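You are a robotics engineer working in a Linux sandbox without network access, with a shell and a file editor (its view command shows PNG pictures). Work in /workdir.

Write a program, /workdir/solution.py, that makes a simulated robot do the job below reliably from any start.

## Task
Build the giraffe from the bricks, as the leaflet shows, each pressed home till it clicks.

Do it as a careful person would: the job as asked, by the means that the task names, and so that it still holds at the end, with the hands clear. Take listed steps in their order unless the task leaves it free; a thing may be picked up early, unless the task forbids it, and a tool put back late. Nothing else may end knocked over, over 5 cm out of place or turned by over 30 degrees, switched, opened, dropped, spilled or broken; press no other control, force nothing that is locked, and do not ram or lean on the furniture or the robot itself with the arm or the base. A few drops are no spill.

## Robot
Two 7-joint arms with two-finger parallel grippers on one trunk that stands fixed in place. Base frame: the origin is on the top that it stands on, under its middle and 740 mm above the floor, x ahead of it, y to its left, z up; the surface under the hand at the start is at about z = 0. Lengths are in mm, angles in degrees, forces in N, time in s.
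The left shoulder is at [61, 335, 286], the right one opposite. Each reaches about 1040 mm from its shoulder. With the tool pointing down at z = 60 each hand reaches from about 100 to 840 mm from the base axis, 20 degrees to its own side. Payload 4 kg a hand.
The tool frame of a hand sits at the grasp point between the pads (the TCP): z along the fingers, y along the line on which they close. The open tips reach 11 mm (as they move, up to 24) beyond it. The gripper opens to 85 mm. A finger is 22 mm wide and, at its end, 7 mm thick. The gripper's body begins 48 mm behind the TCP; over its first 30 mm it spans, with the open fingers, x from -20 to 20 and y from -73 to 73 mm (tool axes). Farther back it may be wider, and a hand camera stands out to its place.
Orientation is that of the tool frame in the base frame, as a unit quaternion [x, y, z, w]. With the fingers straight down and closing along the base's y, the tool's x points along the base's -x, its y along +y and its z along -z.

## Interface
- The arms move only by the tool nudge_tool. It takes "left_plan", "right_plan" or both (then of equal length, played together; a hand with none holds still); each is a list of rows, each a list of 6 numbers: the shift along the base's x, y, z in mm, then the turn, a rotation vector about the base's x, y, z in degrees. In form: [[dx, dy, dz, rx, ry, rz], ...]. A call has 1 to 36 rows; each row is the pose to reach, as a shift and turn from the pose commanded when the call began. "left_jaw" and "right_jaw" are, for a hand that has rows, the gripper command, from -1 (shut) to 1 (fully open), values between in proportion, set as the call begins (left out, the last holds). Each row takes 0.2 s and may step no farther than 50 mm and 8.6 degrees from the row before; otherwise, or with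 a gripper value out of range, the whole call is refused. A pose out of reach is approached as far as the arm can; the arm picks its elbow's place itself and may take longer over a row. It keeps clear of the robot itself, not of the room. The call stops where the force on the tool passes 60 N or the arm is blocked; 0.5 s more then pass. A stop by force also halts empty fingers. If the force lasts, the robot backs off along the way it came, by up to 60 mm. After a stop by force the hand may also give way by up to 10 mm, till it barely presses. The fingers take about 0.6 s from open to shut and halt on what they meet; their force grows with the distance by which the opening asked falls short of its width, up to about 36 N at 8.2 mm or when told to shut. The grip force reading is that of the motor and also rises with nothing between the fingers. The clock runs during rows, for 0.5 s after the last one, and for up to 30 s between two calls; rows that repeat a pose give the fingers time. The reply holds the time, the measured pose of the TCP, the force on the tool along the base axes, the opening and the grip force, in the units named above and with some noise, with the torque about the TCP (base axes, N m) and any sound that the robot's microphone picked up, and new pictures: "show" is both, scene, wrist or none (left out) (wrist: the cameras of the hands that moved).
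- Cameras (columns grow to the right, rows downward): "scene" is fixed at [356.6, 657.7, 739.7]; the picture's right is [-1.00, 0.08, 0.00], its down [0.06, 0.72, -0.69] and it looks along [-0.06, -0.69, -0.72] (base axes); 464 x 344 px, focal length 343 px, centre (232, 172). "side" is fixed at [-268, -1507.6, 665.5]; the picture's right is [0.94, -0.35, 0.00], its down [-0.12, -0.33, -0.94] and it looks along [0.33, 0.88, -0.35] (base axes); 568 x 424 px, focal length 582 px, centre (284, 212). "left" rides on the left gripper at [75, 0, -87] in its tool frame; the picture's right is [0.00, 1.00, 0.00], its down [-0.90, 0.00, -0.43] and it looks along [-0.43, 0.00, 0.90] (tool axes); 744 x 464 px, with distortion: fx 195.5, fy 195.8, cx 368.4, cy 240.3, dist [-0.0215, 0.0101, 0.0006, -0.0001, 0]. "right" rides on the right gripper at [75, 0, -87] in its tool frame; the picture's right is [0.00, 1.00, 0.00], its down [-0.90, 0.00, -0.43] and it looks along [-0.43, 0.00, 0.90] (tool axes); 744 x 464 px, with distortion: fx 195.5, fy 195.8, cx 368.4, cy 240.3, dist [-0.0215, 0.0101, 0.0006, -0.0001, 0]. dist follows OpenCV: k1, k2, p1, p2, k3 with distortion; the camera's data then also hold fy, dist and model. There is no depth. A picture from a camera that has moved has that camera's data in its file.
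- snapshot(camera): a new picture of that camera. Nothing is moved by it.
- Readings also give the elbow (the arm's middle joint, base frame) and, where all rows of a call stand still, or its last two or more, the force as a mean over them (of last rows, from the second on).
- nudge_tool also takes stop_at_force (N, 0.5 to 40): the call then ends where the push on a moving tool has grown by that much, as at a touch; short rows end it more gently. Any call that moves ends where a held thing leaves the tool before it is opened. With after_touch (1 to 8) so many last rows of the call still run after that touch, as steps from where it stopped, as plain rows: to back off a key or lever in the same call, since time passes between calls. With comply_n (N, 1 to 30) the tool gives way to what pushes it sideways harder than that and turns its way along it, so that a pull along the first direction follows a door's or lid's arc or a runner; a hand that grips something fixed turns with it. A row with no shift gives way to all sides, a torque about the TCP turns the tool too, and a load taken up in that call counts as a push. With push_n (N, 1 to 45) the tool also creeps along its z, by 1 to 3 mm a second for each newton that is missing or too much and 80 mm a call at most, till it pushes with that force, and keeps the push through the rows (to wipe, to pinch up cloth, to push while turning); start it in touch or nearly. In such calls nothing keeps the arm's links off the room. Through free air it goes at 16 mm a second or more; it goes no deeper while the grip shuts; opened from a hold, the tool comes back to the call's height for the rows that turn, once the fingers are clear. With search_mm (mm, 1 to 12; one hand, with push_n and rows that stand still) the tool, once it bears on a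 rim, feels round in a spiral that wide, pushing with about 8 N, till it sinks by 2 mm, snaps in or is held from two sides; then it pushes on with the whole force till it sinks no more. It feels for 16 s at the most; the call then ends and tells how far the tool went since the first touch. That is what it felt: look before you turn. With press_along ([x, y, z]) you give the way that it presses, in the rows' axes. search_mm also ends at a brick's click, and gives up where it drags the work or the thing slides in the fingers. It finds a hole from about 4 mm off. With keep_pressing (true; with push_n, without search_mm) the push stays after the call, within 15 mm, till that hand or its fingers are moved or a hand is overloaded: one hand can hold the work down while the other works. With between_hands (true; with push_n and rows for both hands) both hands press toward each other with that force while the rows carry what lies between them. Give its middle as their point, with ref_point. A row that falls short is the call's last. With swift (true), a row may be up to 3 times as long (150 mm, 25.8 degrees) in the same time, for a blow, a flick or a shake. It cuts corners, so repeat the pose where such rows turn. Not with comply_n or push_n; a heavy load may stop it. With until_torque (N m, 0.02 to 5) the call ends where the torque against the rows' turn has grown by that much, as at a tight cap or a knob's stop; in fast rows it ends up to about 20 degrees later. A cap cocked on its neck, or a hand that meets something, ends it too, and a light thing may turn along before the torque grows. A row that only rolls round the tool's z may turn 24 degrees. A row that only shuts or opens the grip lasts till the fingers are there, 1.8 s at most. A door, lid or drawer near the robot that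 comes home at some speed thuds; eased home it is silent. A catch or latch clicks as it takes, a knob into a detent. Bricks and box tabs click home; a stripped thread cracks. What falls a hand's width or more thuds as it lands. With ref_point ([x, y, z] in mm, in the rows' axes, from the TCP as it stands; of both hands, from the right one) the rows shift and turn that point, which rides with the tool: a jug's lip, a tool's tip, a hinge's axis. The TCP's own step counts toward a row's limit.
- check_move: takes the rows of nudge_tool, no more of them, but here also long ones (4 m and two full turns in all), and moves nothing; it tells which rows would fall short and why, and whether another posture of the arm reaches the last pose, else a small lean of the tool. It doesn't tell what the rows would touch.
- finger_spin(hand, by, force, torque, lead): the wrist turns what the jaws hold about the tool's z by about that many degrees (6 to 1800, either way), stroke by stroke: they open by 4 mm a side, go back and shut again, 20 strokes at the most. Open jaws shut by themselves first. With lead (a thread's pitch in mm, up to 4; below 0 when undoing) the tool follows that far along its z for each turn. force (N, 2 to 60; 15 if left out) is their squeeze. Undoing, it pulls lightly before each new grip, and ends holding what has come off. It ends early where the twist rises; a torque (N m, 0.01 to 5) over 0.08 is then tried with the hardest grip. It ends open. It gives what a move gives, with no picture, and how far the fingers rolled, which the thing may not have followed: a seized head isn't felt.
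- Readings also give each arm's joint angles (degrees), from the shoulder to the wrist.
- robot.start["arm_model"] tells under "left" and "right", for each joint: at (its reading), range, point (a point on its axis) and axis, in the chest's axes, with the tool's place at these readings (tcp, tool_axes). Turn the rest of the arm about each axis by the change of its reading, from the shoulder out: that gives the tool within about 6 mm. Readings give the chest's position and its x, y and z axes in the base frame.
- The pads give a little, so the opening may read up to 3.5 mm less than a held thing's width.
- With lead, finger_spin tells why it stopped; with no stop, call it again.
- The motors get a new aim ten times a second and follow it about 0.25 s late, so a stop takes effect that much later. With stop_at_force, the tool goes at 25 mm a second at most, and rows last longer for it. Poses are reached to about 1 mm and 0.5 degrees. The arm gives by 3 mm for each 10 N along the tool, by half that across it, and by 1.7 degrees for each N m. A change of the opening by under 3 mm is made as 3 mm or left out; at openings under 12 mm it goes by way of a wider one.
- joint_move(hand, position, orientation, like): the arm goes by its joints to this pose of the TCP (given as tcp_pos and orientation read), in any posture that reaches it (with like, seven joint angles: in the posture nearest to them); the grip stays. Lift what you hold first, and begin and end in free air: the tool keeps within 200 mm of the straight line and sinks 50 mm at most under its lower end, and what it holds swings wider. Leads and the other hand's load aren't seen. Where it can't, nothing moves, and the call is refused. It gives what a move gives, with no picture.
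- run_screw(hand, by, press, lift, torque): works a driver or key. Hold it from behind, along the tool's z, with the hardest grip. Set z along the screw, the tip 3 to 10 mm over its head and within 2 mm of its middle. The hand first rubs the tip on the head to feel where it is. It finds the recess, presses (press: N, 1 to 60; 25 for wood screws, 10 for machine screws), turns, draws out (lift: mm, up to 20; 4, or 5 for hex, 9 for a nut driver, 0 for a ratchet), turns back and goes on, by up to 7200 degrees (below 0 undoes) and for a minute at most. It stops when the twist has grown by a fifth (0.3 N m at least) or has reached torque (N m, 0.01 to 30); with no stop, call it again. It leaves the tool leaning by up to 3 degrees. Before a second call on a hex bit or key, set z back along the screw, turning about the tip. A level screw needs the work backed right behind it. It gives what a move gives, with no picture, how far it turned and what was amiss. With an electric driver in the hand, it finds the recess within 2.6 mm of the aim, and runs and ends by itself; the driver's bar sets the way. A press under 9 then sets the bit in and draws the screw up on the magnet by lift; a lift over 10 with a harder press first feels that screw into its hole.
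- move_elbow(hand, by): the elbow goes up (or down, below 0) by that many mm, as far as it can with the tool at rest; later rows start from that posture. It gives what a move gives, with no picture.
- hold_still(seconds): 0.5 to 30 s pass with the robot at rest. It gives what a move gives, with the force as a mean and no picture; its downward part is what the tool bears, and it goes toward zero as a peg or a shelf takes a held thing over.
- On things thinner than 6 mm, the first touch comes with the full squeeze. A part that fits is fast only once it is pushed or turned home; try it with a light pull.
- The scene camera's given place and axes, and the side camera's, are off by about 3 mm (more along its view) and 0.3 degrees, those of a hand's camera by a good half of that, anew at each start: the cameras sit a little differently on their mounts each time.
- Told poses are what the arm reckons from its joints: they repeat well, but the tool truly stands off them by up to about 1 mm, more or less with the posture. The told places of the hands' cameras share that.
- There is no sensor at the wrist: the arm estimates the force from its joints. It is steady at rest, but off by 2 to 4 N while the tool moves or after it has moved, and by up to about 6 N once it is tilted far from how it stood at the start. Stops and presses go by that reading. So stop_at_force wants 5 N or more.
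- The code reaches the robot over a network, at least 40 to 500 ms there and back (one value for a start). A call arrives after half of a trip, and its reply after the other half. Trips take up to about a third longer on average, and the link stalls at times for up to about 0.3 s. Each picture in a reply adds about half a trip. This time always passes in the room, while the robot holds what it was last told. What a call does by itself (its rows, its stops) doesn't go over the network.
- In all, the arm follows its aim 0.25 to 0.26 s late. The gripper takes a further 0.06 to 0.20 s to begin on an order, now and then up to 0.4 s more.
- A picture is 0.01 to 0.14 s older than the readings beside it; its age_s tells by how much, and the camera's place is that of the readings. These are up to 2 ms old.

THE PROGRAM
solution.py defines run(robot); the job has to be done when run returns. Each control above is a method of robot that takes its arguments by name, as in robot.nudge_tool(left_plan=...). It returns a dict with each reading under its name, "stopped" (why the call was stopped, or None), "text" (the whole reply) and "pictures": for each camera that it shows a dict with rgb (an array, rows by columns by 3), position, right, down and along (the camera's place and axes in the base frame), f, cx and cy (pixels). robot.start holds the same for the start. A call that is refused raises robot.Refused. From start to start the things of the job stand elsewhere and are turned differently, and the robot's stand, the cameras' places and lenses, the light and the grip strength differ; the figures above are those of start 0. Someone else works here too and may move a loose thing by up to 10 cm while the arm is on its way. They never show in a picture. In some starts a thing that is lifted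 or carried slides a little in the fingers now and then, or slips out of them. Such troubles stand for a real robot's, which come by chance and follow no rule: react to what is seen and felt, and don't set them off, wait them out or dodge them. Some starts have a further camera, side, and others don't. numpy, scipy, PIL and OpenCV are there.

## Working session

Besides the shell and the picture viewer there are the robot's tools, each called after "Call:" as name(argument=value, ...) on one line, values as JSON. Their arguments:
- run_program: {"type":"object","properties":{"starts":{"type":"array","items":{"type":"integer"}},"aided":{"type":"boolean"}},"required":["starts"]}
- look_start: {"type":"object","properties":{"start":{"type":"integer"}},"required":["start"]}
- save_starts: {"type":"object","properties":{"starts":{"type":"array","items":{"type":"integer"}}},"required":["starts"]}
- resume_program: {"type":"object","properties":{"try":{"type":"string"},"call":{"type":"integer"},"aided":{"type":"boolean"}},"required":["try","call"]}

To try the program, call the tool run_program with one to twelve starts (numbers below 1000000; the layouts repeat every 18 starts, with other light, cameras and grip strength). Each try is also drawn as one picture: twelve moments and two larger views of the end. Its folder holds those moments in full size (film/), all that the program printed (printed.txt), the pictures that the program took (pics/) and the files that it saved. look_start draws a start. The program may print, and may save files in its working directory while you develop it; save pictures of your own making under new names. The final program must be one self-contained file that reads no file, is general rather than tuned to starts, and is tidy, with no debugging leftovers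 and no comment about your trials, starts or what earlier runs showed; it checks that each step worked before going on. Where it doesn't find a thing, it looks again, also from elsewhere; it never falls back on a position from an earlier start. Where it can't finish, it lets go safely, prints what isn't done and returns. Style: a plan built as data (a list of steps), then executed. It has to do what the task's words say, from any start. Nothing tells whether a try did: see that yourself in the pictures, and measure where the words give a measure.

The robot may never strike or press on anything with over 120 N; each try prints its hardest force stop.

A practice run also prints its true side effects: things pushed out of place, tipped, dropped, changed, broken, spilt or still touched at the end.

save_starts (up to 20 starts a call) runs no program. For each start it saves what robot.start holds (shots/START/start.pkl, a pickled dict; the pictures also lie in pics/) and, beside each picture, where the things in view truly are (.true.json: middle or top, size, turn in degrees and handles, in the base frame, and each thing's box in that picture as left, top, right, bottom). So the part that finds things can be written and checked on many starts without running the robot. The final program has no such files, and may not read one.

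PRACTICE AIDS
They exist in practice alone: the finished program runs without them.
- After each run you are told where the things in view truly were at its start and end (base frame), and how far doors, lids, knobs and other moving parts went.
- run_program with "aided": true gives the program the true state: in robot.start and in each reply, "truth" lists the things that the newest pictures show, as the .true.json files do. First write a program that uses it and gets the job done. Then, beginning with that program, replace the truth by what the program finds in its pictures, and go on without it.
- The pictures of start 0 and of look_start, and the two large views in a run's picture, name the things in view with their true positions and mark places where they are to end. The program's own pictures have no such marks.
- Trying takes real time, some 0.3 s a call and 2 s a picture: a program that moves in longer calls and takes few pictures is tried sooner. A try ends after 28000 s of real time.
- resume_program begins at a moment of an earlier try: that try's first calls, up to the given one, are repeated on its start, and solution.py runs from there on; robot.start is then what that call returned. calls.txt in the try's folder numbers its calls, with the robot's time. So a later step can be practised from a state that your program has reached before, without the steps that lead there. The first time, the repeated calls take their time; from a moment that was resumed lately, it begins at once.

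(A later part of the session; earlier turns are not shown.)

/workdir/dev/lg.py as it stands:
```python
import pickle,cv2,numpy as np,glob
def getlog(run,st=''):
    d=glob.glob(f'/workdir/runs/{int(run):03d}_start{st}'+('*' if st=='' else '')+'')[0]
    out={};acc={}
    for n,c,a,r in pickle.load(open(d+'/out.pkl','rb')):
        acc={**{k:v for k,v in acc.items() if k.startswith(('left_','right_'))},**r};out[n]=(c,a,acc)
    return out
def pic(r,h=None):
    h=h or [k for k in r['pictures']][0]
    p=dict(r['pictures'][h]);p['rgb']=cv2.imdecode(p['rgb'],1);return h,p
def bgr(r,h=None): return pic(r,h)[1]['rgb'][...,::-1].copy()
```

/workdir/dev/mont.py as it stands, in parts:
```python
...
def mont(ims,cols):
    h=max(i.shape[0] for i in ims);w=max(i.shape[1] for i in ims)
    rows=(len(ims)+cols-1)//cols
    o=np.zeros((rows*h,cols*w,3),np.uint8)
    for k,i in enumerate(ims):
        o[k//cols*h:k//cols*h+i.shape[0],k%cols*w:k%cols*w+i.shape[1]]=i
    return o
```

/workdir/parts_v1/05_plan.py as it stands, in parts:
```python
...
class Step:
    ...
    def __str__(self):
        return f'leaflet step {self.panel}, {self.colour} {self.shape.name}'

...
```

```bash
cd /workdir; grep -v " see \| plate \| load \|look_at" runs/011_start1/printed.txt | cut -c1-110 | sed 's/leaflet step//; s/tool z//' | head -130
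```

```text
[8 30] transfer  2, brown 2x2 brick right [286.65 396.68   0.  ]  [ 0.06  0.13 -0.99] to Non
[20 64] home [-5.26 -0.01 41.16] [ 0.11  0.19 -0.15] tips [ 7.34 10.41] -0.15 dz -0.70 0.00
[20 64] seat 48 0.71
[23 67] home [ 0.03 -0.21 11.88] [ 0.23  0.2  -0.26] tips [ 7.18 10.24] -0.15 dz -0.53 0.07
[23 67] offset [ 0.37 -1.04  0.  ]
[24 71]   touch [ 0.03 -0.31  3.9 ] [-0.9 -0.7  7.1]
[25 75]   wiggled [ 0.13 -0.41  3.9 ] [-0.2 -1.9  4.9]
[26 77]   press -3.00 3.40 [-1.18 -2.08 13.67] 0
[27 79]   press -5.56 -0.40 [-0.82  0.75 12.36] 0
[28 81] !! nudge_tool None click
[28 81]   press -8.11 -0.70 [-0.12 -0.31 17.15] 1
[32 85] placed [-0.04  0.01  0.22] 0.70 brown
[36 94] transfer  2, brown 2x2 brick right [364.69  60.68   0.  ]  [ 0. -0. -1.] to None [ 0
[45 111] home [-0.08 -1.75 59.9 ] [ 0.11  0.01 -0.03] tips [7.55 7.55] -0.15 dz -1.00 0.00
[45 111] seat 92 0.63
[48 115] home [ 0.4   0.2  12.41] [ 0.23  0.02 -0.16] tips [6.97 6.97] -0.14 dz -0.42 0.06
[48 115] offset [ 0.39 -1.03  0.  ]
[49 119]   touch [-0.21 -0.19  3.72] [ 0.6 -2.3  6.2]
[50 123]   wiggled [0.09 1.11 3.72] [-0.3 -0.8  5.3]
[51 125]   press -3.00 1.22 [-2.18 -0.83 14.1 ] 0
[52 126] !! nudge_tool None click
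[52 126]   press -5.56 -0.48 [-0.78 -0.9  11.04] 1
[56 131] placed [-0.    0.05  0.29] 0.63 brown
[56 131] transfer  2, lime 2x2 brick right [368.25 283.91   0.  ]  [ 0. -0. -1.] to None [ 0
[65 149] home [ 0.28 -2.14 60.4 ] [ 0.24 -0.1  -0.23] tips [7.16 7.16] -0.15 dz -0.31 0.00
[65 149] seat 92 0.55
[68 152] home [ 0.09  0.02 12.03] [ 0.24 -0.1  -0.22] tips [7. 7.] -0.14 dz -0.16 0.23
[68 152] offset [-1.1 -0.1  0. ]
[69 156]   touch [-0.14  0.41  3.64] [ 0.2 -1.8  3.4]
[70 160]   wiggled [0.16 1.01 3.74] [ 0.4 -1.4  3.5]
[71 162]   press -3.00 3.74 [-1.36 -2.64 13.63] 0
[72 164]   press -5.56 3.64 [-1.16 -3.3  19.61] 0
[73 165]   press -6.84 3.64 [-1.44 -3.95 21.79] 0
[76 168] lift 0.69 0.33
[76 168] home [ 1.71 -0.07 11.58] [ 0.01 -0.11 -0.17] tips [6.84 6.84] -0.16 dz 0.00 0.26
[76 168] offset [-0.24  1.07  0.  ]
[77 172]   touch [ 0.02 -0.06  3.68] [ 0.3 -2.   3.6]
[78 177]   wiggled [-0.28  0.14  3.68] [ 0.6 -2.1  3.6]
[79 179]   press -3.00 0.08 [ 0.47 -1.19  8.7 ] 0
[80 181] !! nudge_tool None click
[80 181]   press -5.56 -0.42 [ 0.58 -2.33 11.14] 1
[84 185] placed [0.07 0.28 0.89] 0.72 lime
[84 185] transfer  3, yellow 2x2 brick right [499.08 135.15   0.  ]  [ 0. -0. -1.] to None [
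[87 190] transfer  3, yellow 2x2 brick left [554.45 219.93   0.  ]  [ 0.  0. -1.] to None [ 
[100 217] home [ 4.85 -2.12 41.91] [ 0.02 -0.23 -0.29] tips [6.48 6.48] 0.01 dz -0.12 0.00
[100 217] seat 48 0.57
[103 221] home [ 0.37 -0.19 11.43] [ 0.02 -0.23 -0.08] tips [6.43 6.43] 0.01 dz -0.08 0.32
[103 221] offset [1.04 0.37 0.  ]
[104 224]   touch [ 0.44 -0.63  3.83] [ 0.  -2.8  5. ]
[105 228]   wiggled [ 0.64 -0.13  3.83] [-0.7  0.   6. ]
[106 230]   press -3.00 3.73 [ 0.6   3.64 16.36] 0
[107 232]   press -5.52 -0.17 [-1.87  1.8  12.59] 0
[108 234] !! nudge_tool None click
[108 234]   press -8.08 -0.27 [-1.07  2.75 18.79] 1
[112 238] placed [-0.21  0.62  1.51] 0.73 yellow
[112 238] transfer  3, yellow 2x2 brick left [  96.96 -135.86    0.  ]  [ 0.  0. -1.] to Non
[122 256] home [ 1.25  0.51 60.8 ] [-0.13  0.22  0.33] tips [6.84 6.84] 0.04 dz -0.10 0.00
[122 256] seat 88 0.47
[125 259] home [-0.25 -0.31 11.54] [-0.13  0.22  0.26] tips [6.7 6.7] 0.02 dz 0.04 0.31
[125 259] offset [-0.82  0.74  0.  ]
[126 263]   touch [-0.12 -0.12  3.74] [-0.9  0.2  6. ]
[127 267]   wiggled [ 0.48 -0.72  3.74] [-0.5 -1.6  4.5]
[128 269]   press -3.00 3.74 [ 0.3   1.89 12.94] 0
[129 271]   press -5.56 3.64 [-1.61  2.03 19.67] 0
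[130 272]   press -6.82 3.64 [-1.9   2.66 22.09] 0
[133 275] lift 0.61 0.40
[133 275] home [ 0.89 -0.25 11.06] [-0.02  0.23  0.24] tips [6.72 6.72] 0.02 dz 0.02 0.27
[133 275] offset [-0.92  0.6   0.  ]
[134 279]   touch [-0.14 -0.21  3.66] [-0.9  0.2  6.5]
[135 284]   wiggled [-0.04 -1.11  2.66] [-0.8 -1.4  3.3]
[136 286]   press -3.00 1.86 [-1.84  1.74 12.58] 0
[137 288] !! nudge_tool None click
[137 288]   press -5.56 -0.54 [ 0.53  1.23 13.76] 1
[141 292] placed [-0.05  0.71  1.8 ] 0.61 yellow
[141 292] transfer  3, lime sloped brick left [ 238.99 -318.62    0.  ]  [-0.  0. -1.] to No
[150 316] home [ 0.69 -2.74 61.19] [0.06 0.25 0.01] tips [5.83 5.83] 0.11 dz 0.53 0.00
[150 316] seat 96 0.50
[153 320] home [ 0.48 -0.31 12.03] [ 0.15  0.17 -0.04] tips [5.84 5.84] 0.08 dz 0.52 0.19
[153 320] offset [1.06 0.31 0.  ]
[154 325]   touch [-0.1  -0.2   4.33] [-0.7 -0.2  8.4]
[155 328]   wiggled [ 0.4  -0.5   4.33] [-0.1 -1.2  7.7]
[156 331]   press -3.00 4.23 [-0.49  1.9  18.45] 0
[157 332]   press -4.73 4.13 [-2.38  1.27 23.52] 0
[160 335] lift 0.46 0.34
[160 335] home [-0.63 -1.23 11.58] [0.15 0.17 0.09] tips [6.19 6.19] 0.11 dz 0.17 -0.03
[160 335] offset [1.05 0.33 0.  ]
[161 339]   touch [0.07 0.04 3.87] [-2.3  0.   5.9]
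[162 344]   wiggled [-0.23  0.04  2.57] [-2.   0.2  3.9]
[163 346]   press -3.00 0.47 [1.02 2.09 9.81] 0
[164 348] !! nudge_tool None click
[164 348]   press -5.56 -0.23 [ 0.2   2.76 13.99] 1
[168 352] placed [0.35 0.05 0.79] 0.65 lime
[168 352] transfer  4, yellow 2x6 brick right [234.69 296.18   0.  ]  [ 0. -0. -1.] to None 
[180 378] home [-3.95 -1.67 41.66] [-0.32 -0.02  0.16] tips [6.68 6.68] -0.05 dz -0.31 0.00
[180 378] seat 48 0.59
[183 381] home [-0.08  0.   12.22] [-0.25  0.06  0.18] tips [6.52 6.52] -0.04 dz -0.16 0.17
[183 381] offset [ 1.1  -0.01  0.  ]
[184 385]   touch [-0.23 -0.22  4.11] [-0.4 -1.2  4.8]
[185 389]   wiggled [0.47 0.18 3.01] [ 1.1 -1.6  2. ]
[186 391]   press -3.00 2.71 [-0.96 -3.27 15.  ] 0
[187 393]   press -5.56 2.01 [-1.33 -3.45 19.05] 0
[188 394] !! nudge_tool None click
[188 394]   press -7.06 -0.29 [-1.33 -2.92 17.5 ] 1
[192 399] placed [ 0.2  -0.03  0.29] 0.67 yellow
[195 406]   press -3.00 -0.28 [-1.95 -0.32  7.21] 0
[196 408]   press -8.11 -0.48 [-3.46 -2.79 20.22] 0
[197 411]   press -13.22 -0.48 [-2.52 -5.99 32.94] 0
[198 413]   press -18.19 -0.58 [-3.38 -6.97 45.17] 0
[202 421]   press -3.00 -0.38 [-1.56 -1.98  6.41] 0
[203 423]   press -8.11 -0.48 [-2.12 -3.23 17.37] 0
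[204 426]   press -13.22 -0.58 [-3.43 -5.98 29.06] 0
[205 428]   press -18.33 -0.58 [-3.95 -7.23 40.17] 0
[206 430]   press -20.55 -0.58 [-3.69 -6.98 44.28] 0
[209 434] transfer  5, orange 2x2 brick right [384.8  -28.28   0.  ]  [ 0. -0. -1.] to None 
 5, orange 2x2 brick: no arm can get at the brick
[218 462] transfer  5, orange 2x2 brick left [ 323.39 -216.8     0.  ]  [-0. -0. -1.] to Non
[230 493] home [ 5.36 -1.76 42.38] [-0.23 -0.26 -0.39] tips [6.77 6.77] 0.05 dz 0.08 0.00
[230 493] seat 48 0.52
[233 497] home [-0.47 -0.21 12.24] [-0.01  0.16 -0.12] tips [6.67 6.67] 0.03 dz 0.18 0.28
[233 497] offset [-0.64 -0.9   0.  ]
[234 501]   touch [ 0.49 -0.41  4.24] [-2.6 -0.7  5.5]
[235 505]   wiggled [ 0.39 -0.71  4.24] [-2.3 -2.1  4.8]
[236 507]   press -3.00 4.04 [-4.86  1.8  14.93] 0
[237 509]   press -5.56 3.94 [-3.9   2.45 18.98] 0
[238 510]   press -7.08 3.94 [-4.18  2.99 21.2 ] 0
[241 513] lift 0.56 0.45
[241 513] home [-1.78 -0.17 12.26] [-0.01  0.16 -0.1 ] tips [6.25 6.25] 0.05 dz 0.60 0.61
[241 513] offset [0.11 1.09 0.  ]
[242 517]   touch [ 0.62 -0.5   4.16] [-1.5 -1.   4.7]
[243 522]   wiggled [ 1.12 -0.4   3.06] [-0.4 -2.7  3.4]
```

```bash
cd /workdir; sed -n '/^\[209 /,/^\[222 /p' runs/011_start1/printed.txt | cut -c1-150; sed -n '/^\[244 /,$p' runs/011_start1/printed.txt | grep -v " see \| plate \| load \|look_at\|touch\|offset\|  press\|!!" | cut -c1-110 | sed 's/leaflet step//; s/tool z//'
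```

```text
[209 434] transfer leaflet step 5, orange 2x2 brick right [384.8  -28.28   0.  ] tool z [ 0. -0. -1.] to None [-0. -0. -1.]
[212 439] plate [227.34  10.31  -0.4 ] [ 0.1  -0.36 81.81] 54.74 0.76 [0.76]
[212 439] see yellow 2x2 brick [386.78 -28.48   0.  ] 16.32 [ 0. -0.  1.] 0.64 176.19
[212 439] see lime 2x2 brick [264.29   7.54   0.  ] 81.72 [-0. -0.  1.] 0.40 199.63
[212 439] look_at [264.29   7.54  11.75] 200 right
[214 448] plate [227.65  10.22   0.07] [ 0.02 -0.15 81.96] 92.45 0.69 [0.69]
[214 448] see yellow 2x2 brick [95.58 69.99  0.  ] 43.99 [ 0. -0.  1.] 0.80 259.57
leaflet step 5, orange 2x2 brick: no arm can get at the brick
[214 448] look_at [227.65  10.22  10.  ] 287.60 None
[214 448] look_at [260. 300.  12.] 330 right
[216 456] plate [227.54  11.59  -3.76] [-0.09 -0.28 81.96] 77.15 0.28 [0.28 0.25 0.25 0.26]
[216 456] look_at [300. -20.  12.] 330 right
[218 462] plate [227.73  10.47  -1.  ] [-0.17 -0.19 81.85] 93.07 0.46 [0.46 0.43 0.43 0.43]
[218 462] transfer leaflet step 5, orange 2x2 brick left [ 323.39 -216.8     0.  ] tool z [-0. -0. -1.] to None [-0. -0. -1.]
[224 479] see yellow sloped brick [ 383.71 -157.88    0.  ] 1.80 [0. 0. 1.] 0.66 164.93
[224 479] see orange 2x2 brick [382.99 -29.51   0.  ] 16.46 [-0.  0.  1.] 0.77 226.84
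[224 479] see orange 2x2 brick [ 321.54 -221.14    0.  ] 20.27 [0. 0. 1.] 0.58 174.59
[224 479] see lime sloped brick [262.58 -26.2    0.  ] 171.68 [-0.  0.  1.] 0.34 257.87
[230 493] plate [226.03   4.77  -0.27] [-0.08 -0.31 81.95] 81.24 0.50 [0.5  0.26 0.16 0.28 0.14]
[230 493] load [-0.75  0.52 30.22] 0.69 free [-0.1  -0.11 -0.44] [0.06 1.6  0.09] 0.70 0.98
[230 493] home [ 5.36 -1.76 42.38] [-0.23 -0.26 -0.39] tips [6.77 6.77] 0.05 dz 0.08 0.00
[230 493] seat 48 0.52
[233 497] plate [226.03   4.86   0.28] [-0.1  -0.18 82.  ] 77.96 0.60 [0.6]
[233 497] load [-0.43  0.39 30.12] 0.65 free [-0.05 -0.01 -0.68] [ 0.12  1.7  -0.04] 0.66 1.01
[233 497] home [-0.47 -0.21 12.24] [-0.01  0.16 -0.12] tips [6.67 6.67] 0.03 dz 0.18 0.28
[233 497] offset [-0.64 -0.9   0.  ]
[234 501]   touch [ 0.49 -0.41  4.24] [-2.6 -0.7  5.5]
[235 505]   wiggled [ 0.39 -0.71  4.24] [-2.3 -2.1  4.8]
[236 507]   press -3.00 4.04 [-4.86  1.8  14.93] 0
[237 509]   press -5.56 3.94 [-3.9   2.45 18.98] 0
[238 510]   press -7.08 3.94 [-4.18  2.99 21.2 ] 0
[241 513] lift 0.56 0.45
[241 513] plate [226.     5.1    0.61] [ 0.08 -0.36 81.98] 78.29 0.60 [0.6]
[241 513] load [-0.74  0.35 29.7 ] 0.69 free [-0.32  0.03  0.08] [0.07 0.84 0.05] 0.69 1.00
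[241 513] home [-1.78 -0.17 12.26] [-0.01  0.16 -0.1 ] tips [6.25 6.25] 0.05 dz 0.60 0.61
[241 513] offset [0.11 1.09 0.  ]
[242 517]   touch [ 0.62 -0.5   4.16] [-1.5 -1.   4.7]
[243 522]   wiggled [ 1.12 -0.4   3.06] [-0.4 -2.7  3.4]
[244 525]   press -3.00 1.16 [ 1.   -0.7   8.11] 0
[245 526] !! nudge_tool None click
[245 526]   press -5.56 -0.04 [ 0.43  0.68 12.75] 1
[249 530] plate [227.68   6.    -0.24] [-0.04 -0.29 82.02] 89.27 0.51 [0.51]
[249 530] placed [ 0.23 -0.25  1.89] 0.63 orange
[249 530] look_at [262.58 -26.2   11.75] 200 left
[251 535] plate [227.1    6.11   0.35] [-0.12 -0.31 82.12] 86.89 0.60 [0.6]
[251 535] see yellow 2x4 brick [456.8  -61.66   0.  ] 64.00 [0. 0. 1.] 0.59 278.12
[251 535] see yellow 2x2 brick [91.73 65.37  0.  ] 43.96 [-0.  0.  1.] 0.64 276.99
[251 535] see orange 2x2 brick [385.51 -33.14   0.  ] 17.28 [0. 0. 1.] 0.67 232.45
[251 535] see lime sloped brick [257.62 -22.32  15.9 ] 76.79 [ 0. -1.  0.] 0.28 inf
leaflet step 5, yellow sloped brick: no arm can get at the brick
[251 535] look_at [227.1    6.11  10.  ] 306.80 None
[251 535] look_at [ 340. -220.   12.] 330 left
[253 546] plate [226.9    6.43   0.92] [-0.29 -0.25 82.35] 75.05 0.43 [0.43 0.4  0.4  0.4 ]
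[253 546] see lime sloped brick [258.22 -56.27  10.7 ] -102.39 [-0.  0.  1.] 0.20 363.11
[253 546] transfer leaflet step 5, yellow sloped brick left [ 383.71 -157.88    0.  ] tool z [-0. -0. -1.] to None [ 0.  0. -1.]
[256 554] see yellow 2x4 brick [454.46 -58.26   0.  ] 64.03 [-0. -0.  1.] 0.63 188.99
[256 554] see yellow sloped brick [ 382.92 -157.08    0.  ] 1.55 [ 0. -0.  1.] 0.61 175.97
[256 554] see orange 2x2 brick [381.79 -28.65   0.  ] 17.28 [ 0. -0.  1.] 0.60 215.88
[262 569] plate [228.39  10.93  -0.78] [-0.24 -0.08 82.23] 62.00 0.40 [0.4  0.3  0.28 0.37]
[262 569] load [-0.43 -0.65 30.62] 0.51 free [-0.64  0.1   0.31] [ 0.15  2.09 -0.15] 0.50 0.97
[262 569] home [ 4.66  0.52 60.98] [ 0.01 -0.16  0.23] tips [7.17 7.17] -0.03 dz -0.12 0.00
[262 569] seat 72 0.45
[265 573] plate [228.34  11.03   0.03] [-0.01 -0.11 82.03] 60.32 0.45 [0.45 0.42 0.38 0.42]
[265 573] load [-0.2  -0.7  30.49] 0.49 free [-0.18 -0.   -0.21] [-0.04  1.47  0.03] 0.50 1.01
[265 573] home [ 0.45  0.46 12.26] [-0.08 -0.09  0.43] tips [7.04 7.04] -0.01 dz 0.01 0.03
[265 573] offset [-1.01  0.44  0.  ]
[266 578]   touch [ 0.25 -0.61  4.26] [-1.   1.1  6.4]
[267 582]   wiggled [ 0.45 -0.91  4.26] [-1.8 -0.5  5.9]
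[268 584]   press -3.00 4.26 [-0.02  1.99 14.77] 0
[269 585]   press -5.56 4.16 [-0.48  3.44 19.28] 0
[270 587]   press -6.97 4.16 [-1.05  4.85 23.56] 0
[273 590] lift 0.44 0.28
[273 590] plate [228.69  10.82  -0.11] [-0.21 -0.09 81.99] 59.66 0.45 [0.45 0.34 0.27 0.42]
[273 590] load [-0.27 -0.77 30.58] 0.52 free [-0.13 -0.04 -0.38] [ 0.01  1.63 -0.04] 0.53 1.00
[273 590] home [ 0.79 -0.06 11.55] [ 0.01 -0.16 -0.02] tips [7.13 7.13] -0.02 dz -0.08 -0.11
[273 590] offset [ 1.09 -0.18  0.  ]
[274 594]   touch [ 0.35 -0.3   3.95] [-0.4  1.1  6.6]
[275 600]   wiggled [ 0.85 -0.3   3.95] [-0.1 -1.5  5.8]
[276 602]   press -3.00 3.85 [ 0.04  1.32 15.91] 0
[277 603]   press -5.56 3.65 [ 1.1   4.49 20.95] 0
[278 605]   press -6.56 3.55 [ 1.13  3.24 22.33] 0
[281 608] lift 0.43 0.33
[281 608] plate [228.49  10.76   0.27] [-0.13  0.06 82.07] 59.66 0.47 [0.47 0.45 0.35 0.44]
[281 608] load [-0.3  -0.14 30.2 ] 0.57 free [-1.06 -0.1   0.14] [-0.08  4.76  0.11] 0.59 1.02
[281 608] home [ 1.38  2.2  11.3 ] [ 0.1  -0.24 -0.1 ] tips [6.75 6.75] -0.02 dz 0.30 0.27
[281 608] offset [ 0.88 -0.66  0.  ]
[282 612]   touch [ 0.08 -0.07  3.6 ] [-1.2 -0.8  6.6]
[283 616]   wiggled [ 1.28 -0.87  3.8 ] [ 0.1 -0.9  5.7]
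[284 618]   press -3.00 3.80 [ 0.74  1.91 14.95] 0
[285 620]   press -5.56 3.40 [ 1.23  2.05 21.04] 0
[288 623] lift 0.43 0.32
[288 623] plate [228.56  10.99   0.17] [-0.02  0.12 82.05] 60.47 0.48 [0.48 0.42 0.33 0.45]
[288 623] load [-0.54 -0.6  29.89] 0.55 free [-0.75 -0.17 -0.29] [-0.1   4.25  0.06] 0.58 1.02
[288 623] home [ 2.18  3.75 11.83] [ 0.1  -0.24 -0.08] tips [6.44 6.44] -0.03 dz 0.61 0.17
[288 623] offset [ 0.61 -0.91  0.  ]
[289 628]   touch [ 0.57 -0.03  3.93] [-1.2  0.6  6. ]
[290 634]   wiggled [ 0.97 -1.03  3.83] [ 1.4 -1.   5.8]
[291 636]   press -3.00 3.83 [-0.21  3.92 17.68] 0
[292 638]   press -5.02 3.73 [ 0.03  2.68 21.06] 0
[295 641] lift 0.42 0.31
[295 641] plate [230.48   9.8    0.07] [-0.16  0.03 82.32] 59.59 0.47 [0.47 0.44 0.41 0.44]
[295 641] load [-0.68 -0.61 30.23] 0.55 free [-0.79  0.05 -0.01] [-0.06  4.11  0.04] 0.57 1.02
[295 641] home [ 1.27  0.06 11.47] [ 0.1  -0.24 -0.35] tips [6.78 6.78] -0.04 dz 0.27 0.07
[295 641] offset [-0.86  0.69  0.  ]
[296 646]   touch [ 0.61 -0.62  2.97] [-1.5  0.4  4.4]
[297 651]   wiggled [-0.39  0.18  2.77] [-1.5  1.5  4.6]
[298 653]   press -3.00 0.37 [-1.86  1.06 10.2 ] 0
[299 655] !! nudge_tool None click
[299 655]   press -5.56 -0.33 [-1.49  1.02 13.49] 1
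[303 659] plate [228.82   9.47  -0.05] [-0.23  0.13 82.58] 84.06 0.30 [0.3  0.27 0.26 0.28]
leaflet step 5, yellow sloped brick: the brick is not seen on its seat
[303 659] look_at [230.48   9.8   10.  ] 306.80 None
[303 659] look_at [ 380. -140.   12.] 330 left
[305 665] plate [225.99   9.96  -2.26] [ 0.27 -0.07 82.35] 52.35 0.28 [0.28 0.26 0.25 0.26]
[305 665] look_at [ 580. -460.   12.] 330 right
[309 675] look_at [220. 100.  12.] 330 right
[311 680] plate [228.52  10.17   0.97] [ 0.08 -0.27 82.44] 77.49 0.45 [0.45 0.42 0.42 0.42]
[311 680] transfer leaflet step 5, yellow 2x2 brick left [436.64 328.36   0.  ] tool z [-0.  0. -1.] to None [ 0.  0. -1.]
[317 696] see yellow 2x2 brick [431.87 330.61   0.  ] 42.17 [-0. -0.  1.] 0.53 179.25
[323 708] plate [228.99   9.56   0.13] [-0.   -0.19 82.5 ] 75.31 0.39 [0.39 0.36 0.36 0.36]
[323 708] load [ 0.48 -0.56 30.33] 0.63 free [-0.23 -0.07 -0.17] [-0.11  0.99 -0.09] 0.64 1.01
[323 708] home [ 0.68 -0.02 61.07] [ 0.09 -0.08 -0.04] tips [6.88 6.88] 0.03 dz -0.13 0.00
[323 708] seat 88 0.48
[326 713] plate [228.89   9.89   0.92] [ 0.1  -0.37 82.49] 67.83 0.62 [0.62]
[326 713] load [ 0.63 -0.13 30.03] 0.61 free [-0.57 -0.24  0.42] [-0.38  0.75  0.17] 0.60 0.99
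[326 713] home [ 0.28 -0.21 11.55] [ 0.25 -0.06 -0.03] tips [6.58 6.58] 0.04 dz 0.17 0.92
[326 713] offset [-1.1   0.05  0.  ]
[327 717]   touch [0.07 0.15 3.45] [-0.4  0.3  5.9]
[328 721]   wiggled [-0.43 -0.75  3.55] [-2.3  1.   7. ]
[329 723]   press -3.00 3.35 [-3.39  3.44 15.33] 0
[330 724]   press -5.56 3.25 [-2.49  4.41 22.86] 0
[333 727] lift 0.61 0.45
[333 727] plate [229.13   9.19   0.92] [ 0.26 -0.31 82.48] 63.01 0.64 [0.64]
[333 727] load [ 0.61 -0.07 30.18] 0.59 free [-0.19 -0.07  0.17] [-0.06  0.18  0.  ] 0.59 1.00
[333 727] home [ 0.07  1.44 11.  ] [ 0.09 -0.08 -0.03] tips [6.74 6.74] 0.04 dz 0.02 0.92
[333 727] offset [-0.49 -0.98  0.  ]
[334 731]   touch [ 0.41 -0.71  2.6 ] [-0.9 -1.2  1.6]
[335 736]   wiggled [ 0.51 -0.51  2.5 ] [ 1.  -0.1  0.8]
[336 738]   press -3.00 0.40 [-0.1   1.74 10.75] 0
[337 740] !! nudge_tool None click
[337 740]   press -5.56 -0.90 [ 0.49  2.11 12.46] 1
[341 744] plate [229.39   7.75  -0.12] [ 0.07 -0.19 82.53] 88.54 0.41 [0.41 0.38 0.38 0.29]
[341 744] placed [-0.39 -0.16  1.49] 0.55 yellow
[341 744] transfer leaflet step 6, orange 2x2 brick left [381.79 -28.65   0.  ] tool z [-0.  0. -1.] to None [ 0.  0. -1.]
[344 751] see yellow 2x4 brick [456.25 -56.55   0.  ] 64.28 [0. 0. 1.] 0.68 174.58
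[344 751] see orange 2x2 brick [384.61 -27.42   0.  ] 16.82 [ 0. -0.  1.] 0.55 177.19
[344 751] see lime sloped brick [278.47 -56.14  34.2 ] -1.37 [-0. -0. -1.] 0.24 206.59
[344 751] see lime sloped brick [276.32 -20.59  23.5 ] 0.80 [-0. -0. -1.] 0.24 225.21
[350 762] plate [229.54   7.43   0.98] [ 0.1  -0.29 82.48] 73.88 0.41 [0.41 0.39 0.37 0.37]
[350 762] load [ 0.5  -0.22 30.55] 0.63 free [ 0.09  0.   -0.65] [-0.02  0.69  0.14] 0.63 1.01
[350 762] home [ 0.   -0.48 41.95] [ 0.09 -0.08  0.14] tips [7.1 7.1] 0.03 dz -0.35 0.00
[350 762] seat 52 0.63
[353 767] plate [229.45   7.55  -0.35] [ 0.06 -0.18 82.38] 70.76 0.49 [0.49 0.46 0.47 0.43]
[353 767] load [ 0.53 -0.56 30.44] 0.65 free [ 0.15 -0.06 -0.58] [-0.12  0.49  0.12] 0.65 1.00
[353 767] home [-0.06 -0.14 12.71] [ 0.09 -0.08  0.24] tips [6.99 6.99] 0.03 dz -0.24 -0.35
[353 767] offset [1.02 0.41 0.  ]
[354 772]   touch [-0.06 -0.13  4.42] [0.2 0.4 5.3]
[355 776]   wiggled [ 0.84 -0.33  4.32] [1.8 1.1 4.7]
[356 778]   press -3.00 4.22 [ 2.02  4.29 15.34] 0
[357 780]   press -5.56 4.12 [ 0.08  4.37 21.58] 0
[360 782] lift 0.49 0.41
[360 782] plate [229.62   7.56  -0.03] [ 0.04 -0.22 82.45] 71.54 0.52 [0.52]
[360 782] load [ 0.16 -0.57 30.81] 0.64 free [ 0.26 -0.07 -0.6 ] [-0.12  0.34  0.01] 0.64 1.01
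[360 782] home [ 0.3  -1.65 11.52] [ 0.09 -0.08  0.17] tips [7.36 7.36] 0.01 dz -0.61 -0.03
[360 782] offset [-1.03 -0.37  0.  ]
[361 787]   touch [-0.15 -0.29  3.52] [0.  0.7 6.8]
[362 792]   wiggled [ 1.15 -0.19  3.32] [ 0.7 -0.4  6.1]
[363 794]   press -3.00 3.32 [-0.08  1.65 16.35] 0
[364 796]   press -5.53 3.42 [ 0.47  2.62 23.13] 0
[367 798] lift 0.50 0.42
[367 798] plate [229.2    8.     0.76] [ 0.23 -0.51 82.44] 71.73 0.53 [0.53]
[367 798] load [ 0.19 -0.56 30.87] 0.65 free [ 0.45 -0.12 -0.58] [-0.14 -0.11 -0.02] 0.66 1.01
[367 798] home [-1.06 -1.   10.07] [0.16 0.01 0.27] tips [7.42 7.42] 0.02 dz -0.67 0.76
[367 798] offset [-0.15  1.09  0.  ]
[368 802]   touch [0.18 0.32 2.67] [-0.9 -0.9  2.4]
[369 806]   wiggled [ 0.48 -0.28  1.77] [-0.5 -1.4  0.7]
[370 808]   press -3.00 1.07 [-0.96  1.    8.27] 0
[371 810]   press -5.56 -1.23 [2.09 1.29 9.3 ] 0
[372 812] !! nudge_tool None click
[372 812]   press -8.11 -1.43 [-0.81  3.92 16.37] 1
[376 816] plate [228.97   7.7   -0.79] [-0.03  0.05 82.68] 86.59 0.43 [0.43 0.4  0.39 0.4 ]
[376 816] placed [-0.57 -0.1   1.41] 0.60 orange
[376 816] transfer leaflet step 7, yellow 2x2 brick right [91.73 65.37  0.  ] tool z [-0.2  -0.19 -0.96] to None [-0.04 -0.27 -0.96]
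[382 834] plate [230.62   5.93  -0.12] [ 0.15 -0.07 82.67] 54.18 0.67 [0.67]
[382 834] see yellow 2x2 brick [97.08 66.59  0.  ] 43.70 [ 0. -0.  1.] 0.63 174.09
[382 834] see orange 2x2 brick [ 28.13 238.38   0.  ] 50.35 [ 0. -0.  1.] 0.80 219.80
[382 834] see lime sloped brick [224.76  49.16   0.  ] 28.58 [-0. -0.  1.] 0.29 177.30
[389 848] plate [230.68   7.47  -0.43] [ 0.27 -0.35 82.72] 88.19 0.53 [0.53]
[389 848] load [ 2.21  2.13 33.04] 0.64 free [ 0.18  0.06 -0.25] [ 0.17  0.26 -0.04] 0.65 1.00
[389 848] home [-0.86 -0.38 41.32] [ 0.05 -0.1  -0.01] tips [12.86  6.79] 0.04 dz -0.59 0.00
[389 848] seat 96 0.58
[392 852] plate [230.43   7.78   0.14] [ 0.29 -0.43 82.69] 82.73 0.58 [0.58]
[392 852] load [ 2.39  1.99 32.99] 0.63 free [ 0.22  0.   -0.27] [0.08 0.18 0.07] 0.63 1.01
[392 852] home [ 0.67 -0.49 11.68] [-0.11 -0.11  0.04] tips [12.87  6.8 ] 0.03 dz -0.60 0.14
[392 852] offset [ 0.8  -0.76  0.  ]
[393 856]   touch [-0.1   0.6   3.49] [-0.7 -0.6  4.4]
[394 859]   wiggled [-0.3   0.1   2.29] [-0.9 -1.5  2.9]
[395 862]   press -3.00 0.29 [-0.66 -1.62  9.97] 0
[396 863] !! nudge_tool None click
[396 863]   press -5.56 -0.71 [-0.51 -2.61 13.14] 1
[400 868] plate [231.15   7.09  -0.23] [ 0.19 -0.25 82.65] 84.52 0.55 [0.55]
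[400 868] placed [ 0.07 -0.05  0.05] 0.67 yellow
[400 868] transfer leaflet step 8, orange 2x2 brick right [ 28.13 238.38   0.  ] tool z [ 0.18  0.21 -0.96] to None [ 0.27 -0.04 -0.96]
[404 877] see orange 2x2 brick [ 25.41 237.82   0.  ] 50.35 [-0.  0.  1.] 0.63 177.33
[410 887] plate [227.62   8.2    0.94] [ 0.27  0.06 82.56] 65.96 0.56 [0.56]
[410 887] load [ 3.48  2.4  33.01] 0.65 free [ 0.6   0.09 -0.89] [ 0.13  0.65 -0.09] 0.66 1.02
[410 887] home [-3.13 -2.25 40.5 ] [ 0.25 -0.08  0.11] tips [13.18  7.11] -0.15 dz -0.90 0.00
[410 887] seat 96 0.58
[413 890] plate [227.75   8.15  -0.36] [ 0.41  0.15 82.54] 64.48 0.57 [0.57]
[413 890] load [ 3.22  2.16 33.1 ] 0.64 free [ 0.49  0.11 -0.85] [ 0.21  0.8  -0.09] 0.66 1.04
[413 890] home [ 0.49 -0.33 11.76] [0.24 0.03 0.12] tips [13.2   7.13] -0.13 dz -0.92 -0.36
[413 890] offset [1.01 0.43 0.  ]
[414 895]   touch [-0.15  0.78  3.66] [-0.7 -2.5  5.2]
[415 899]   wiggled [-0.55  1.08  3.66] [-2.5 -0.3  3.7]
[416 901]   press -3.00 3.46 [-2.62 -0.32 15.34] 0
[417 902]   press -5.56 3.36 [-2.11 -2.51 20.15] 0
[418 904]   press -6.64 3.26 [-2.45 -3.08 22.4 ] 0
[421 907] lift 0.53 0.39
[421 907] plate [227.65   8.18  -0.25] [ 0.24  0.07 82.44] 65.29 0.57 [0.57]
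[421 907] load [ 3.51  2.15 33.01] 0.65 free [ 0.39 -0.09 -0.8 ] [-0.16  0.98  0.04] 0.67 1.02
[421 907] home [-1.14 -2.5  10.57] [-0.12  0.12  0.16] tips [13.19  7.13] -0.13 dz -0.91 -0.25
[421 907] offset [-0.48 -0.99  0.  ]
[422 911]   touch [-0.24  0.25  3.36] [-1.1 -2.5  4.7]
[423 916]   wiggled [0.96 0.35 2.36] [ 0.5 -2.6  3.2]
[424 919]   press -3.00 0.36 [ 0.42 -1.86  9.13] 0
[425 920] !! nudge_tool None click
[425 920]   press -5.56 -0.84 [-1.56 -1.91 13.25] 1
[429 925] plate [226.56   7.86  -0.38] [ 0.28  0.15 82.39] 65.13 0.55 [0.55]
[429 925] placed [-0.04 -0.65 -0.99] 0.65 orange
[429 925] transfer leaflet step 9, yellow 2x4 brick right [456.25 -56.55   0.  ] tool z [-0. -0. -1.] to None [-0. -0. -1.]
[433 934] see yellow 2x4 brick [458.83 -57.96   0.  ] 64.01 [0. 0. 1.] 0.67 173.19
[440 947] plate [229.82   6.58   0.61] [-0.64  0.14 82.49] 60.60 0.47 [0.47 0.45 0.46 0.44]
[440 947] load [15.99  2.34 30.8 ] 0.73 free [ 0.04  0.06 -0.05] [ 0.24 -0.03  0.05] 0.73 1.00
[440 947] home [-0.41  0.48 41.07] [-0.08 -0.09 -0.03] tips [7.35 7.35] -0.00 dz -0.47 0.00
[440 947] seat 0 1.00
[443 951] plate [229.79   6.77  -0.19] [-0.42 -0.34 82.58] 62.90 0.49 [0.49 0.45 0.43 0.46]
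[443 951] load [15.98  2.06 30.81] 0.74 free [ 0.01  0.04 -0.03] [ 0.2  -0.01  0.03] 0.74 1.00
[443 951] home [ 0.98 -0.06 11.91] [-0.08 -0.09 -0.28] tips [7.36 7.36] 0.00 dz -0.48 -0.19
[443 951] offset [ 0.75 -0.8   0.  ]
[444 956]   touch [-0.09  0.35  3.39] [-0.4 -1.4  1.7]
[445 960]   wiggled [-0.09  0.75  3.19] [-0.1 -0.9  1.7]
[446 962]   press -3.00 2.59 [-1.26 -2.15 12.34] 0
[447 964] !! nudge_tool None click
[447 964]   press -5.56 0.19 [ 0.54 -1.23 11.38] 1
[451 968] plate [229.82   7.33  -0.01] [-0.08 -0.13 82.82] 78.80 0.51 [0.51]
[451 968] placed [ 0.08 -0.04  0.1 ] 0.71 yellow
[451 968] transfer leaflet step 10, brown sloped brick right [262.73 211.09   0.  ] tool z [ 0. -0. -1.] to None [-0. -0. -1.]
[455 975] see brown sloped brick [264.32 208.74   0.  ] 108.68 [-0.  0.  1.] 0.69 185.74
[462 986] plate [229.8    7.52   0.23] [-0.08 -0.06 82.95] 74.81 0.50 [0.5]
[462 986] load [ 0.64  2.21 30.79] 0.63 free [ 0.48  0.07 -0.82] [ 0.13  0.46 -0.08] 0.64 1.02
[462 986] home [ 0.32 -2.28 41.61] [ 0.09 -0.08 -0.24] tips [7.34 7.34] -0.04 dz -0.89 0.00
[462 986] seat 48 0.69
[465 990] plate [229.81   7.46  -0.28] [-0.12 -0.04 82.95] 68.35 0.50 [0.5  0.46 0.43 0.47]
[465 990] load [ 1.    2.   30.55] 0.61 free [ 0.6   0.13 -0.75] [ 0.1  -0.13 -0.09] 0.62 1.03
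[465 990] home [ 0.58  0.49 12.72] [ 0.16  0.01 -0.24] tips [7.1 7.1] -0.06 dz -0.65 -0.28
[465 990] offset [0.16 1.09 0.  ]
[466 996]   touch [-0.09  0.35  3.93] [-1.3 -2.5  3.9]
[467 999]   wiggled [0.11 1.15 3.93] [-0.1 -1.1  4.2]
[468 1002]   press -3.00 3.83 [-1.06 -1.84 14.39] 0
[469 1003]   press -5.56 3.73 [-1.72 -3.36 19.22] 0
[470 1005]   press -6.99 3.73 [-2.4  -2.89 21.29] 0
[473 1008] lift 0.44 0.37
[473 1008] plate [229.86   7.46  -0.21] [-0.1  -0.1  82.98] 68.79 0.46 [0.46 0.43 0.43 0.43]
[473 1008] load [ 0.11  2.11 30.5 ] 0.64 free [ 0.32  0.07 -0.32] [ 0.09 -0.51 -0.02] 0.64 1.00
[473 1008] home [ 2.62  0.76 11.01] [ 0.09 -0.08 -0.27] tips [7.05 7.05] -0.01 dz -0.60 -0.21
[473 1008] offset [ 0.87 -0.67  0.  ]
[474 1014]   touch [0.03 0.63 3.71] [-0.2 -1.7  2.3]
[475 1019]   wiggled [-0.57  0.63  3.81] [-0.8 -0.9  3.3]
[476 1021]   press -3.00 3.61 [ 1.3  -3.86 12.83] 0
[477 1022]   press -5.56 3.41 [-0.17 -3.14 18.88] 0
[478 1024]   press -7.12 3.31 [-0.45 -3.62 20.98] 0
[479 1025] !! nudge_tool None click
[479 1025]   press -8.12 -0.99 [-1.39 -0.54 15.63] 1
[483 1030] plate [230.26   8.06  -0.69] [-0.04  0.07 82.94] 78.60 0.49 [0.49]
[483 1030] placed [-0.07 -0.02 -0.05] 0.68 brown
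The giraffe is built.
[485 1036] cpu 130.84
                                                                                                                                                      
[249 530] placed [ 0.23 -0.25  1.89] 0.63 orange
 5, yellow sloped brick: no arm can get at the brick
[253 546] transfer  5, yellow sloped brick left [ 383.71 -157.88    0.  ]  [-0. -0. -1.] to 
[262 569] home [ 4.66  0.52 60.98] [ 0.01 -0.16  0.23] tips [7.17 7.17] -0.03 dz -0.12 0.00
[262 569] seat 72 0.45
[265 573] home [ 0.45  0.46 12.26] [-0.08 -0.09  0.43] tips [7.04 7.04] -0.01 dz 0.01 0.03
[267 582]   wiggled [ 0.45 -0.91  4.26] [-1.8 -0.5  5.9]
[273 590] lift 0.44 0.28
[273 590] home [ 0.79 -0.06 11.55] [ 0.01 -0.16 -0.02] tips [7.13 7.13] -0.02 dz -0.08 -0.11
[275 600]   wiggled [ 0.85 -0.3   3.95] [-0.1 -1.5  5.8]
[281 608] lift 0.43 0.33
[281 608] home [ 1.38  2.2  11.3 ] [ 0.1  -0.24 -0.1 ] tips [6.75 6.75] -0.02 dz 0.30 0.27
[283 616]   wiggled [ 1.28 -0.87  3.8 ] [ 0.1 -0.9  5.7]
[288 623] lift 0.43 0.32
[288 623] home [ 2.18  3.75 11.83] [ 0.1  -0.24 -0.08] tips [6.44 6.44] -0.03 dz 0.61 0.17
[290 634]   wiggled [ 0.97 -1.03  3.83] [ 1.4 -1.   5.8]
[295 641] lift 0.42 0.31
[295 641] home [ 1.27  0.06 11.47] [ 0.1  -0.24 -0.35] tips [6.78 6.78] -0.04 dz 0.27 0.07
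[297 651]   wiggled [-0.39  0.18  2.77] [-1.5  1.5  4.6]
 5, yellow sloped brick: the brick is not seen on its seat
[311 680] transfer  5, yellow 2x2 brick left [436.64 328.36   0.  ]  [-0.  0. -1.] to None [
[323 708] home [ 0.68 -0.02 61.07] [ 0.09 -0.08 -0.04] tips [6.88 6.88] 0.03 dz -0.13 0.00
[323 708] seat 88 0.48
[326 713] home [ 0.28 -0.21 11.55] [ 0.25 -0.06 -0.03] tips [6.58 6.58] 0.04 dz 0.17 0.92
[328 721]   wiggled [-0.43 -0.75  3.55] [-2.3  1.   7. ]
[333 727] lift 0.61 0.45
[333 727] home [ 0.07  1.44 11.  ] [ 0.09 -0.08 -0.03] tips [6.74 6.74] 0.04 dz 0.02 0.92
[335 736]   wiggled [ 0.51 -0.51  2.5 ] [ 1.  -0.1  0.8]
[341 744] placed [-0.39 -0.16  1.49] 0.55 yellow
[341 744] transfer  6, orange 2x2 brick left [381.79 -28.65   0.  ]  [-0.  0. -1.] to None [
[350 762] home [ 0.   -0.48 41.95] [ 0.09 -0.08  0.14] tips [7.1 7.1] 0.03 dz -0.35 0.00
[350 762] seat 52 0.63
[353 767] home [-0.06 -0.14 12.71] [ 0.09 -0.08  0.24] tips [6.99 6.99] 0.03 dz -0.24 -0.35
[355 776]   wiggled [ 0.84 -0.33  4.32] [1.8 1.1 4.7]
[360 782] lift 0.49 0.41
[360 782] home [ 0.3  -1.65 11.52] [ 0.09 -0.08  0.17] tips [7.36 7.36] 0.01 dz -0.61 -0.03
[362 792]   wiggled [ 1.15 -0.19  3.32] [ 0.7 -0.4  6.1]
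[367 798] lift 0.50 0.42
[367 798] home [-1.06 -1.   10.07] [0.16 0.01 0.27] tips [7.42 7.42] 0.02 dz -0.67 0.76
[369 806]   wiggled [ 0.48 -0.28  1.77] [-0.5 -1.4  0.7]
[376 816] placed [-0.57 -0.1   1.41] 0.60 orange
[376 816] transfer  7, yellow 2x2 brick right [91.73 65.37  0.  ]  [-0.2  -0.19 -0.96] to No
[389 848] home [-0.86 -0.38 41.32] [ 0.05 -0.1  -0.01] tips [12.86  6.79] 0.04 dz -0.59 0.00
[389 848] seat 96 0.58
[392 852] home [ 0.67 -0.49 11.68] [-0.11 -0.11  0.04] tips [12.87  6.8 ] 0.03 dz -0.60 0.14
[394 859]   wiggled [-0.3   0.1   2.29] [-0.9 -1.5  2.9]
[400 868] placed [ 0.07 -0.05  0.05] 0.67 yellow
[400 868] transfer  8, orange 2x2 brick right [ 28.13 238.38   0.  ]  [ 0.18  0.21 -0.96] to
[410 887] home [-3.13 -2.25 40.5 ] [ 0.25 -0.08  0.11] tips [13.18  7.11] -0.15 dz -0.90 0.00
[410 887] seat 96 0.58
[413 890] home [ 0.49 -0.33 11.76] [0.24 0.03 0.12] tips [13.2   7.13] -0.13 dz -0.92 -0.36
[415 899]   wiggled [-0.55  1.08  3.66] [-2.5 -0.3  3.7]
[421 907] lift 0.53 0.39
[421 907] home [-1.14 -2.5  10.57] [-0.12  0.12  0.16] tips [13.19  7.13] -0.13 dz -0.91 -0.25
[423 916]   wiggled [0.96 0.35 2.36] [ 0.5 -2.6  3.2]
[429 925] placed [-0.04 -0.65 -0.99] 0.65 orange
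[429 925] transfer  9, yellow 2x4 brick right [456.25 -56.55   0.  ]  [-0. -0. -1.] to None 
[440 947] home [-0.41  0.48 41.07] [-0.08 -0.09 -0.03] tips [7.35 7.35] -0.00 dz -0.47 0.00
[440 947] seat 0 1.00
[443 951] home [ 0.98 -0.06 11.91] [-0.08 -0.09 -0.28] tips [7.36 7.36] 0.00 dz -0.48 -0.19
[445 960]   wiggled [-0.09  0.75  3.19] [-0.1 -0.9  1.7]
[451 968] placed [ 0.08 -0.04  0.1 ] 0.71 yellow
[451 968] transfer  10, brown sloped brick right [262.73 211.09   0.  ]  [ 0. -0. -1.] to No
[462 986] home [ 0.32 -2.28 41.61] [ 0.09 -0.08 -0.24] tips [7.34 7.34] -0.04 dz -0.89 0.00
[462 986] seat 48 0.69
[465 990] home [ 0.58  0.49 12.72] [ 0.16  0.01 -0.24] tips [7.1 7.1] -0.06 dz -0.65 -0.28
[467 999]   wiggled [0.11 1.15 3.93] [-0.1 -1.1  4.2]
[473 1008] lift 0.44 0.37
[473 1008] home [ 2.62  0.76 11.01] [ 0.09 -0.08 -0.27] tips [7.05 7.05] -0.01 dz -0.60 -0.21
[475 1019]   wiggled [-0.57  0.63  3.81] [-0.8 -0.9  3.3]
[483 1030] placed [-0.07 -0.02 -0.05] 0.68 brown
The giraffe is built.
[485 1036] cpu 130.84
                                                                                                              
```

```bash
cd /workdir/dev; python - <<'E'
from lg import *;from mont import mont
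L=getlog(11,1)
cv2.imwrite('../view/a.png',mont([bgr(L[n][2]) for n in (212,251,303,382)],2))
print(L[212][2].keys()); print(L[212][2]['truth'][:2])
E
```

```text
dict_keys(['left_tcp_pos', 'left_orientation', 'left_wrist_force', 'left_torque', 'left_grip_width', 'left_gripper_force', 'left_joint angles', 'left_elbow', 'right_tcp_pos', 'right_orientation', 'right_wrist_force', 'right_torque', 'right_grip_width', 'right_gripper_force', 'right_joint angles', 'right_elbow', 'left_mean force', 'right_mean force', 'stopped', 'text', 'taken', 'truth', 'pictures'])
[{'name': 'green base plate', 'centre': [226.0, 8.0, 5.0], 'size': [192.0, 96.0, 11.0], 'yaw': 82.0, 'tilt': 0, 'foot_top_z': [0.0, 11.0]}, {'name': 'brown two-by-two brick', 'centre': [226.0, 8.0, 18.0], 'size': [32.0, 32.0, 23.0], 'yaw': -98.0, 'tilt': 0, 'foot_top_z': [6.0, 30.0]}]
```

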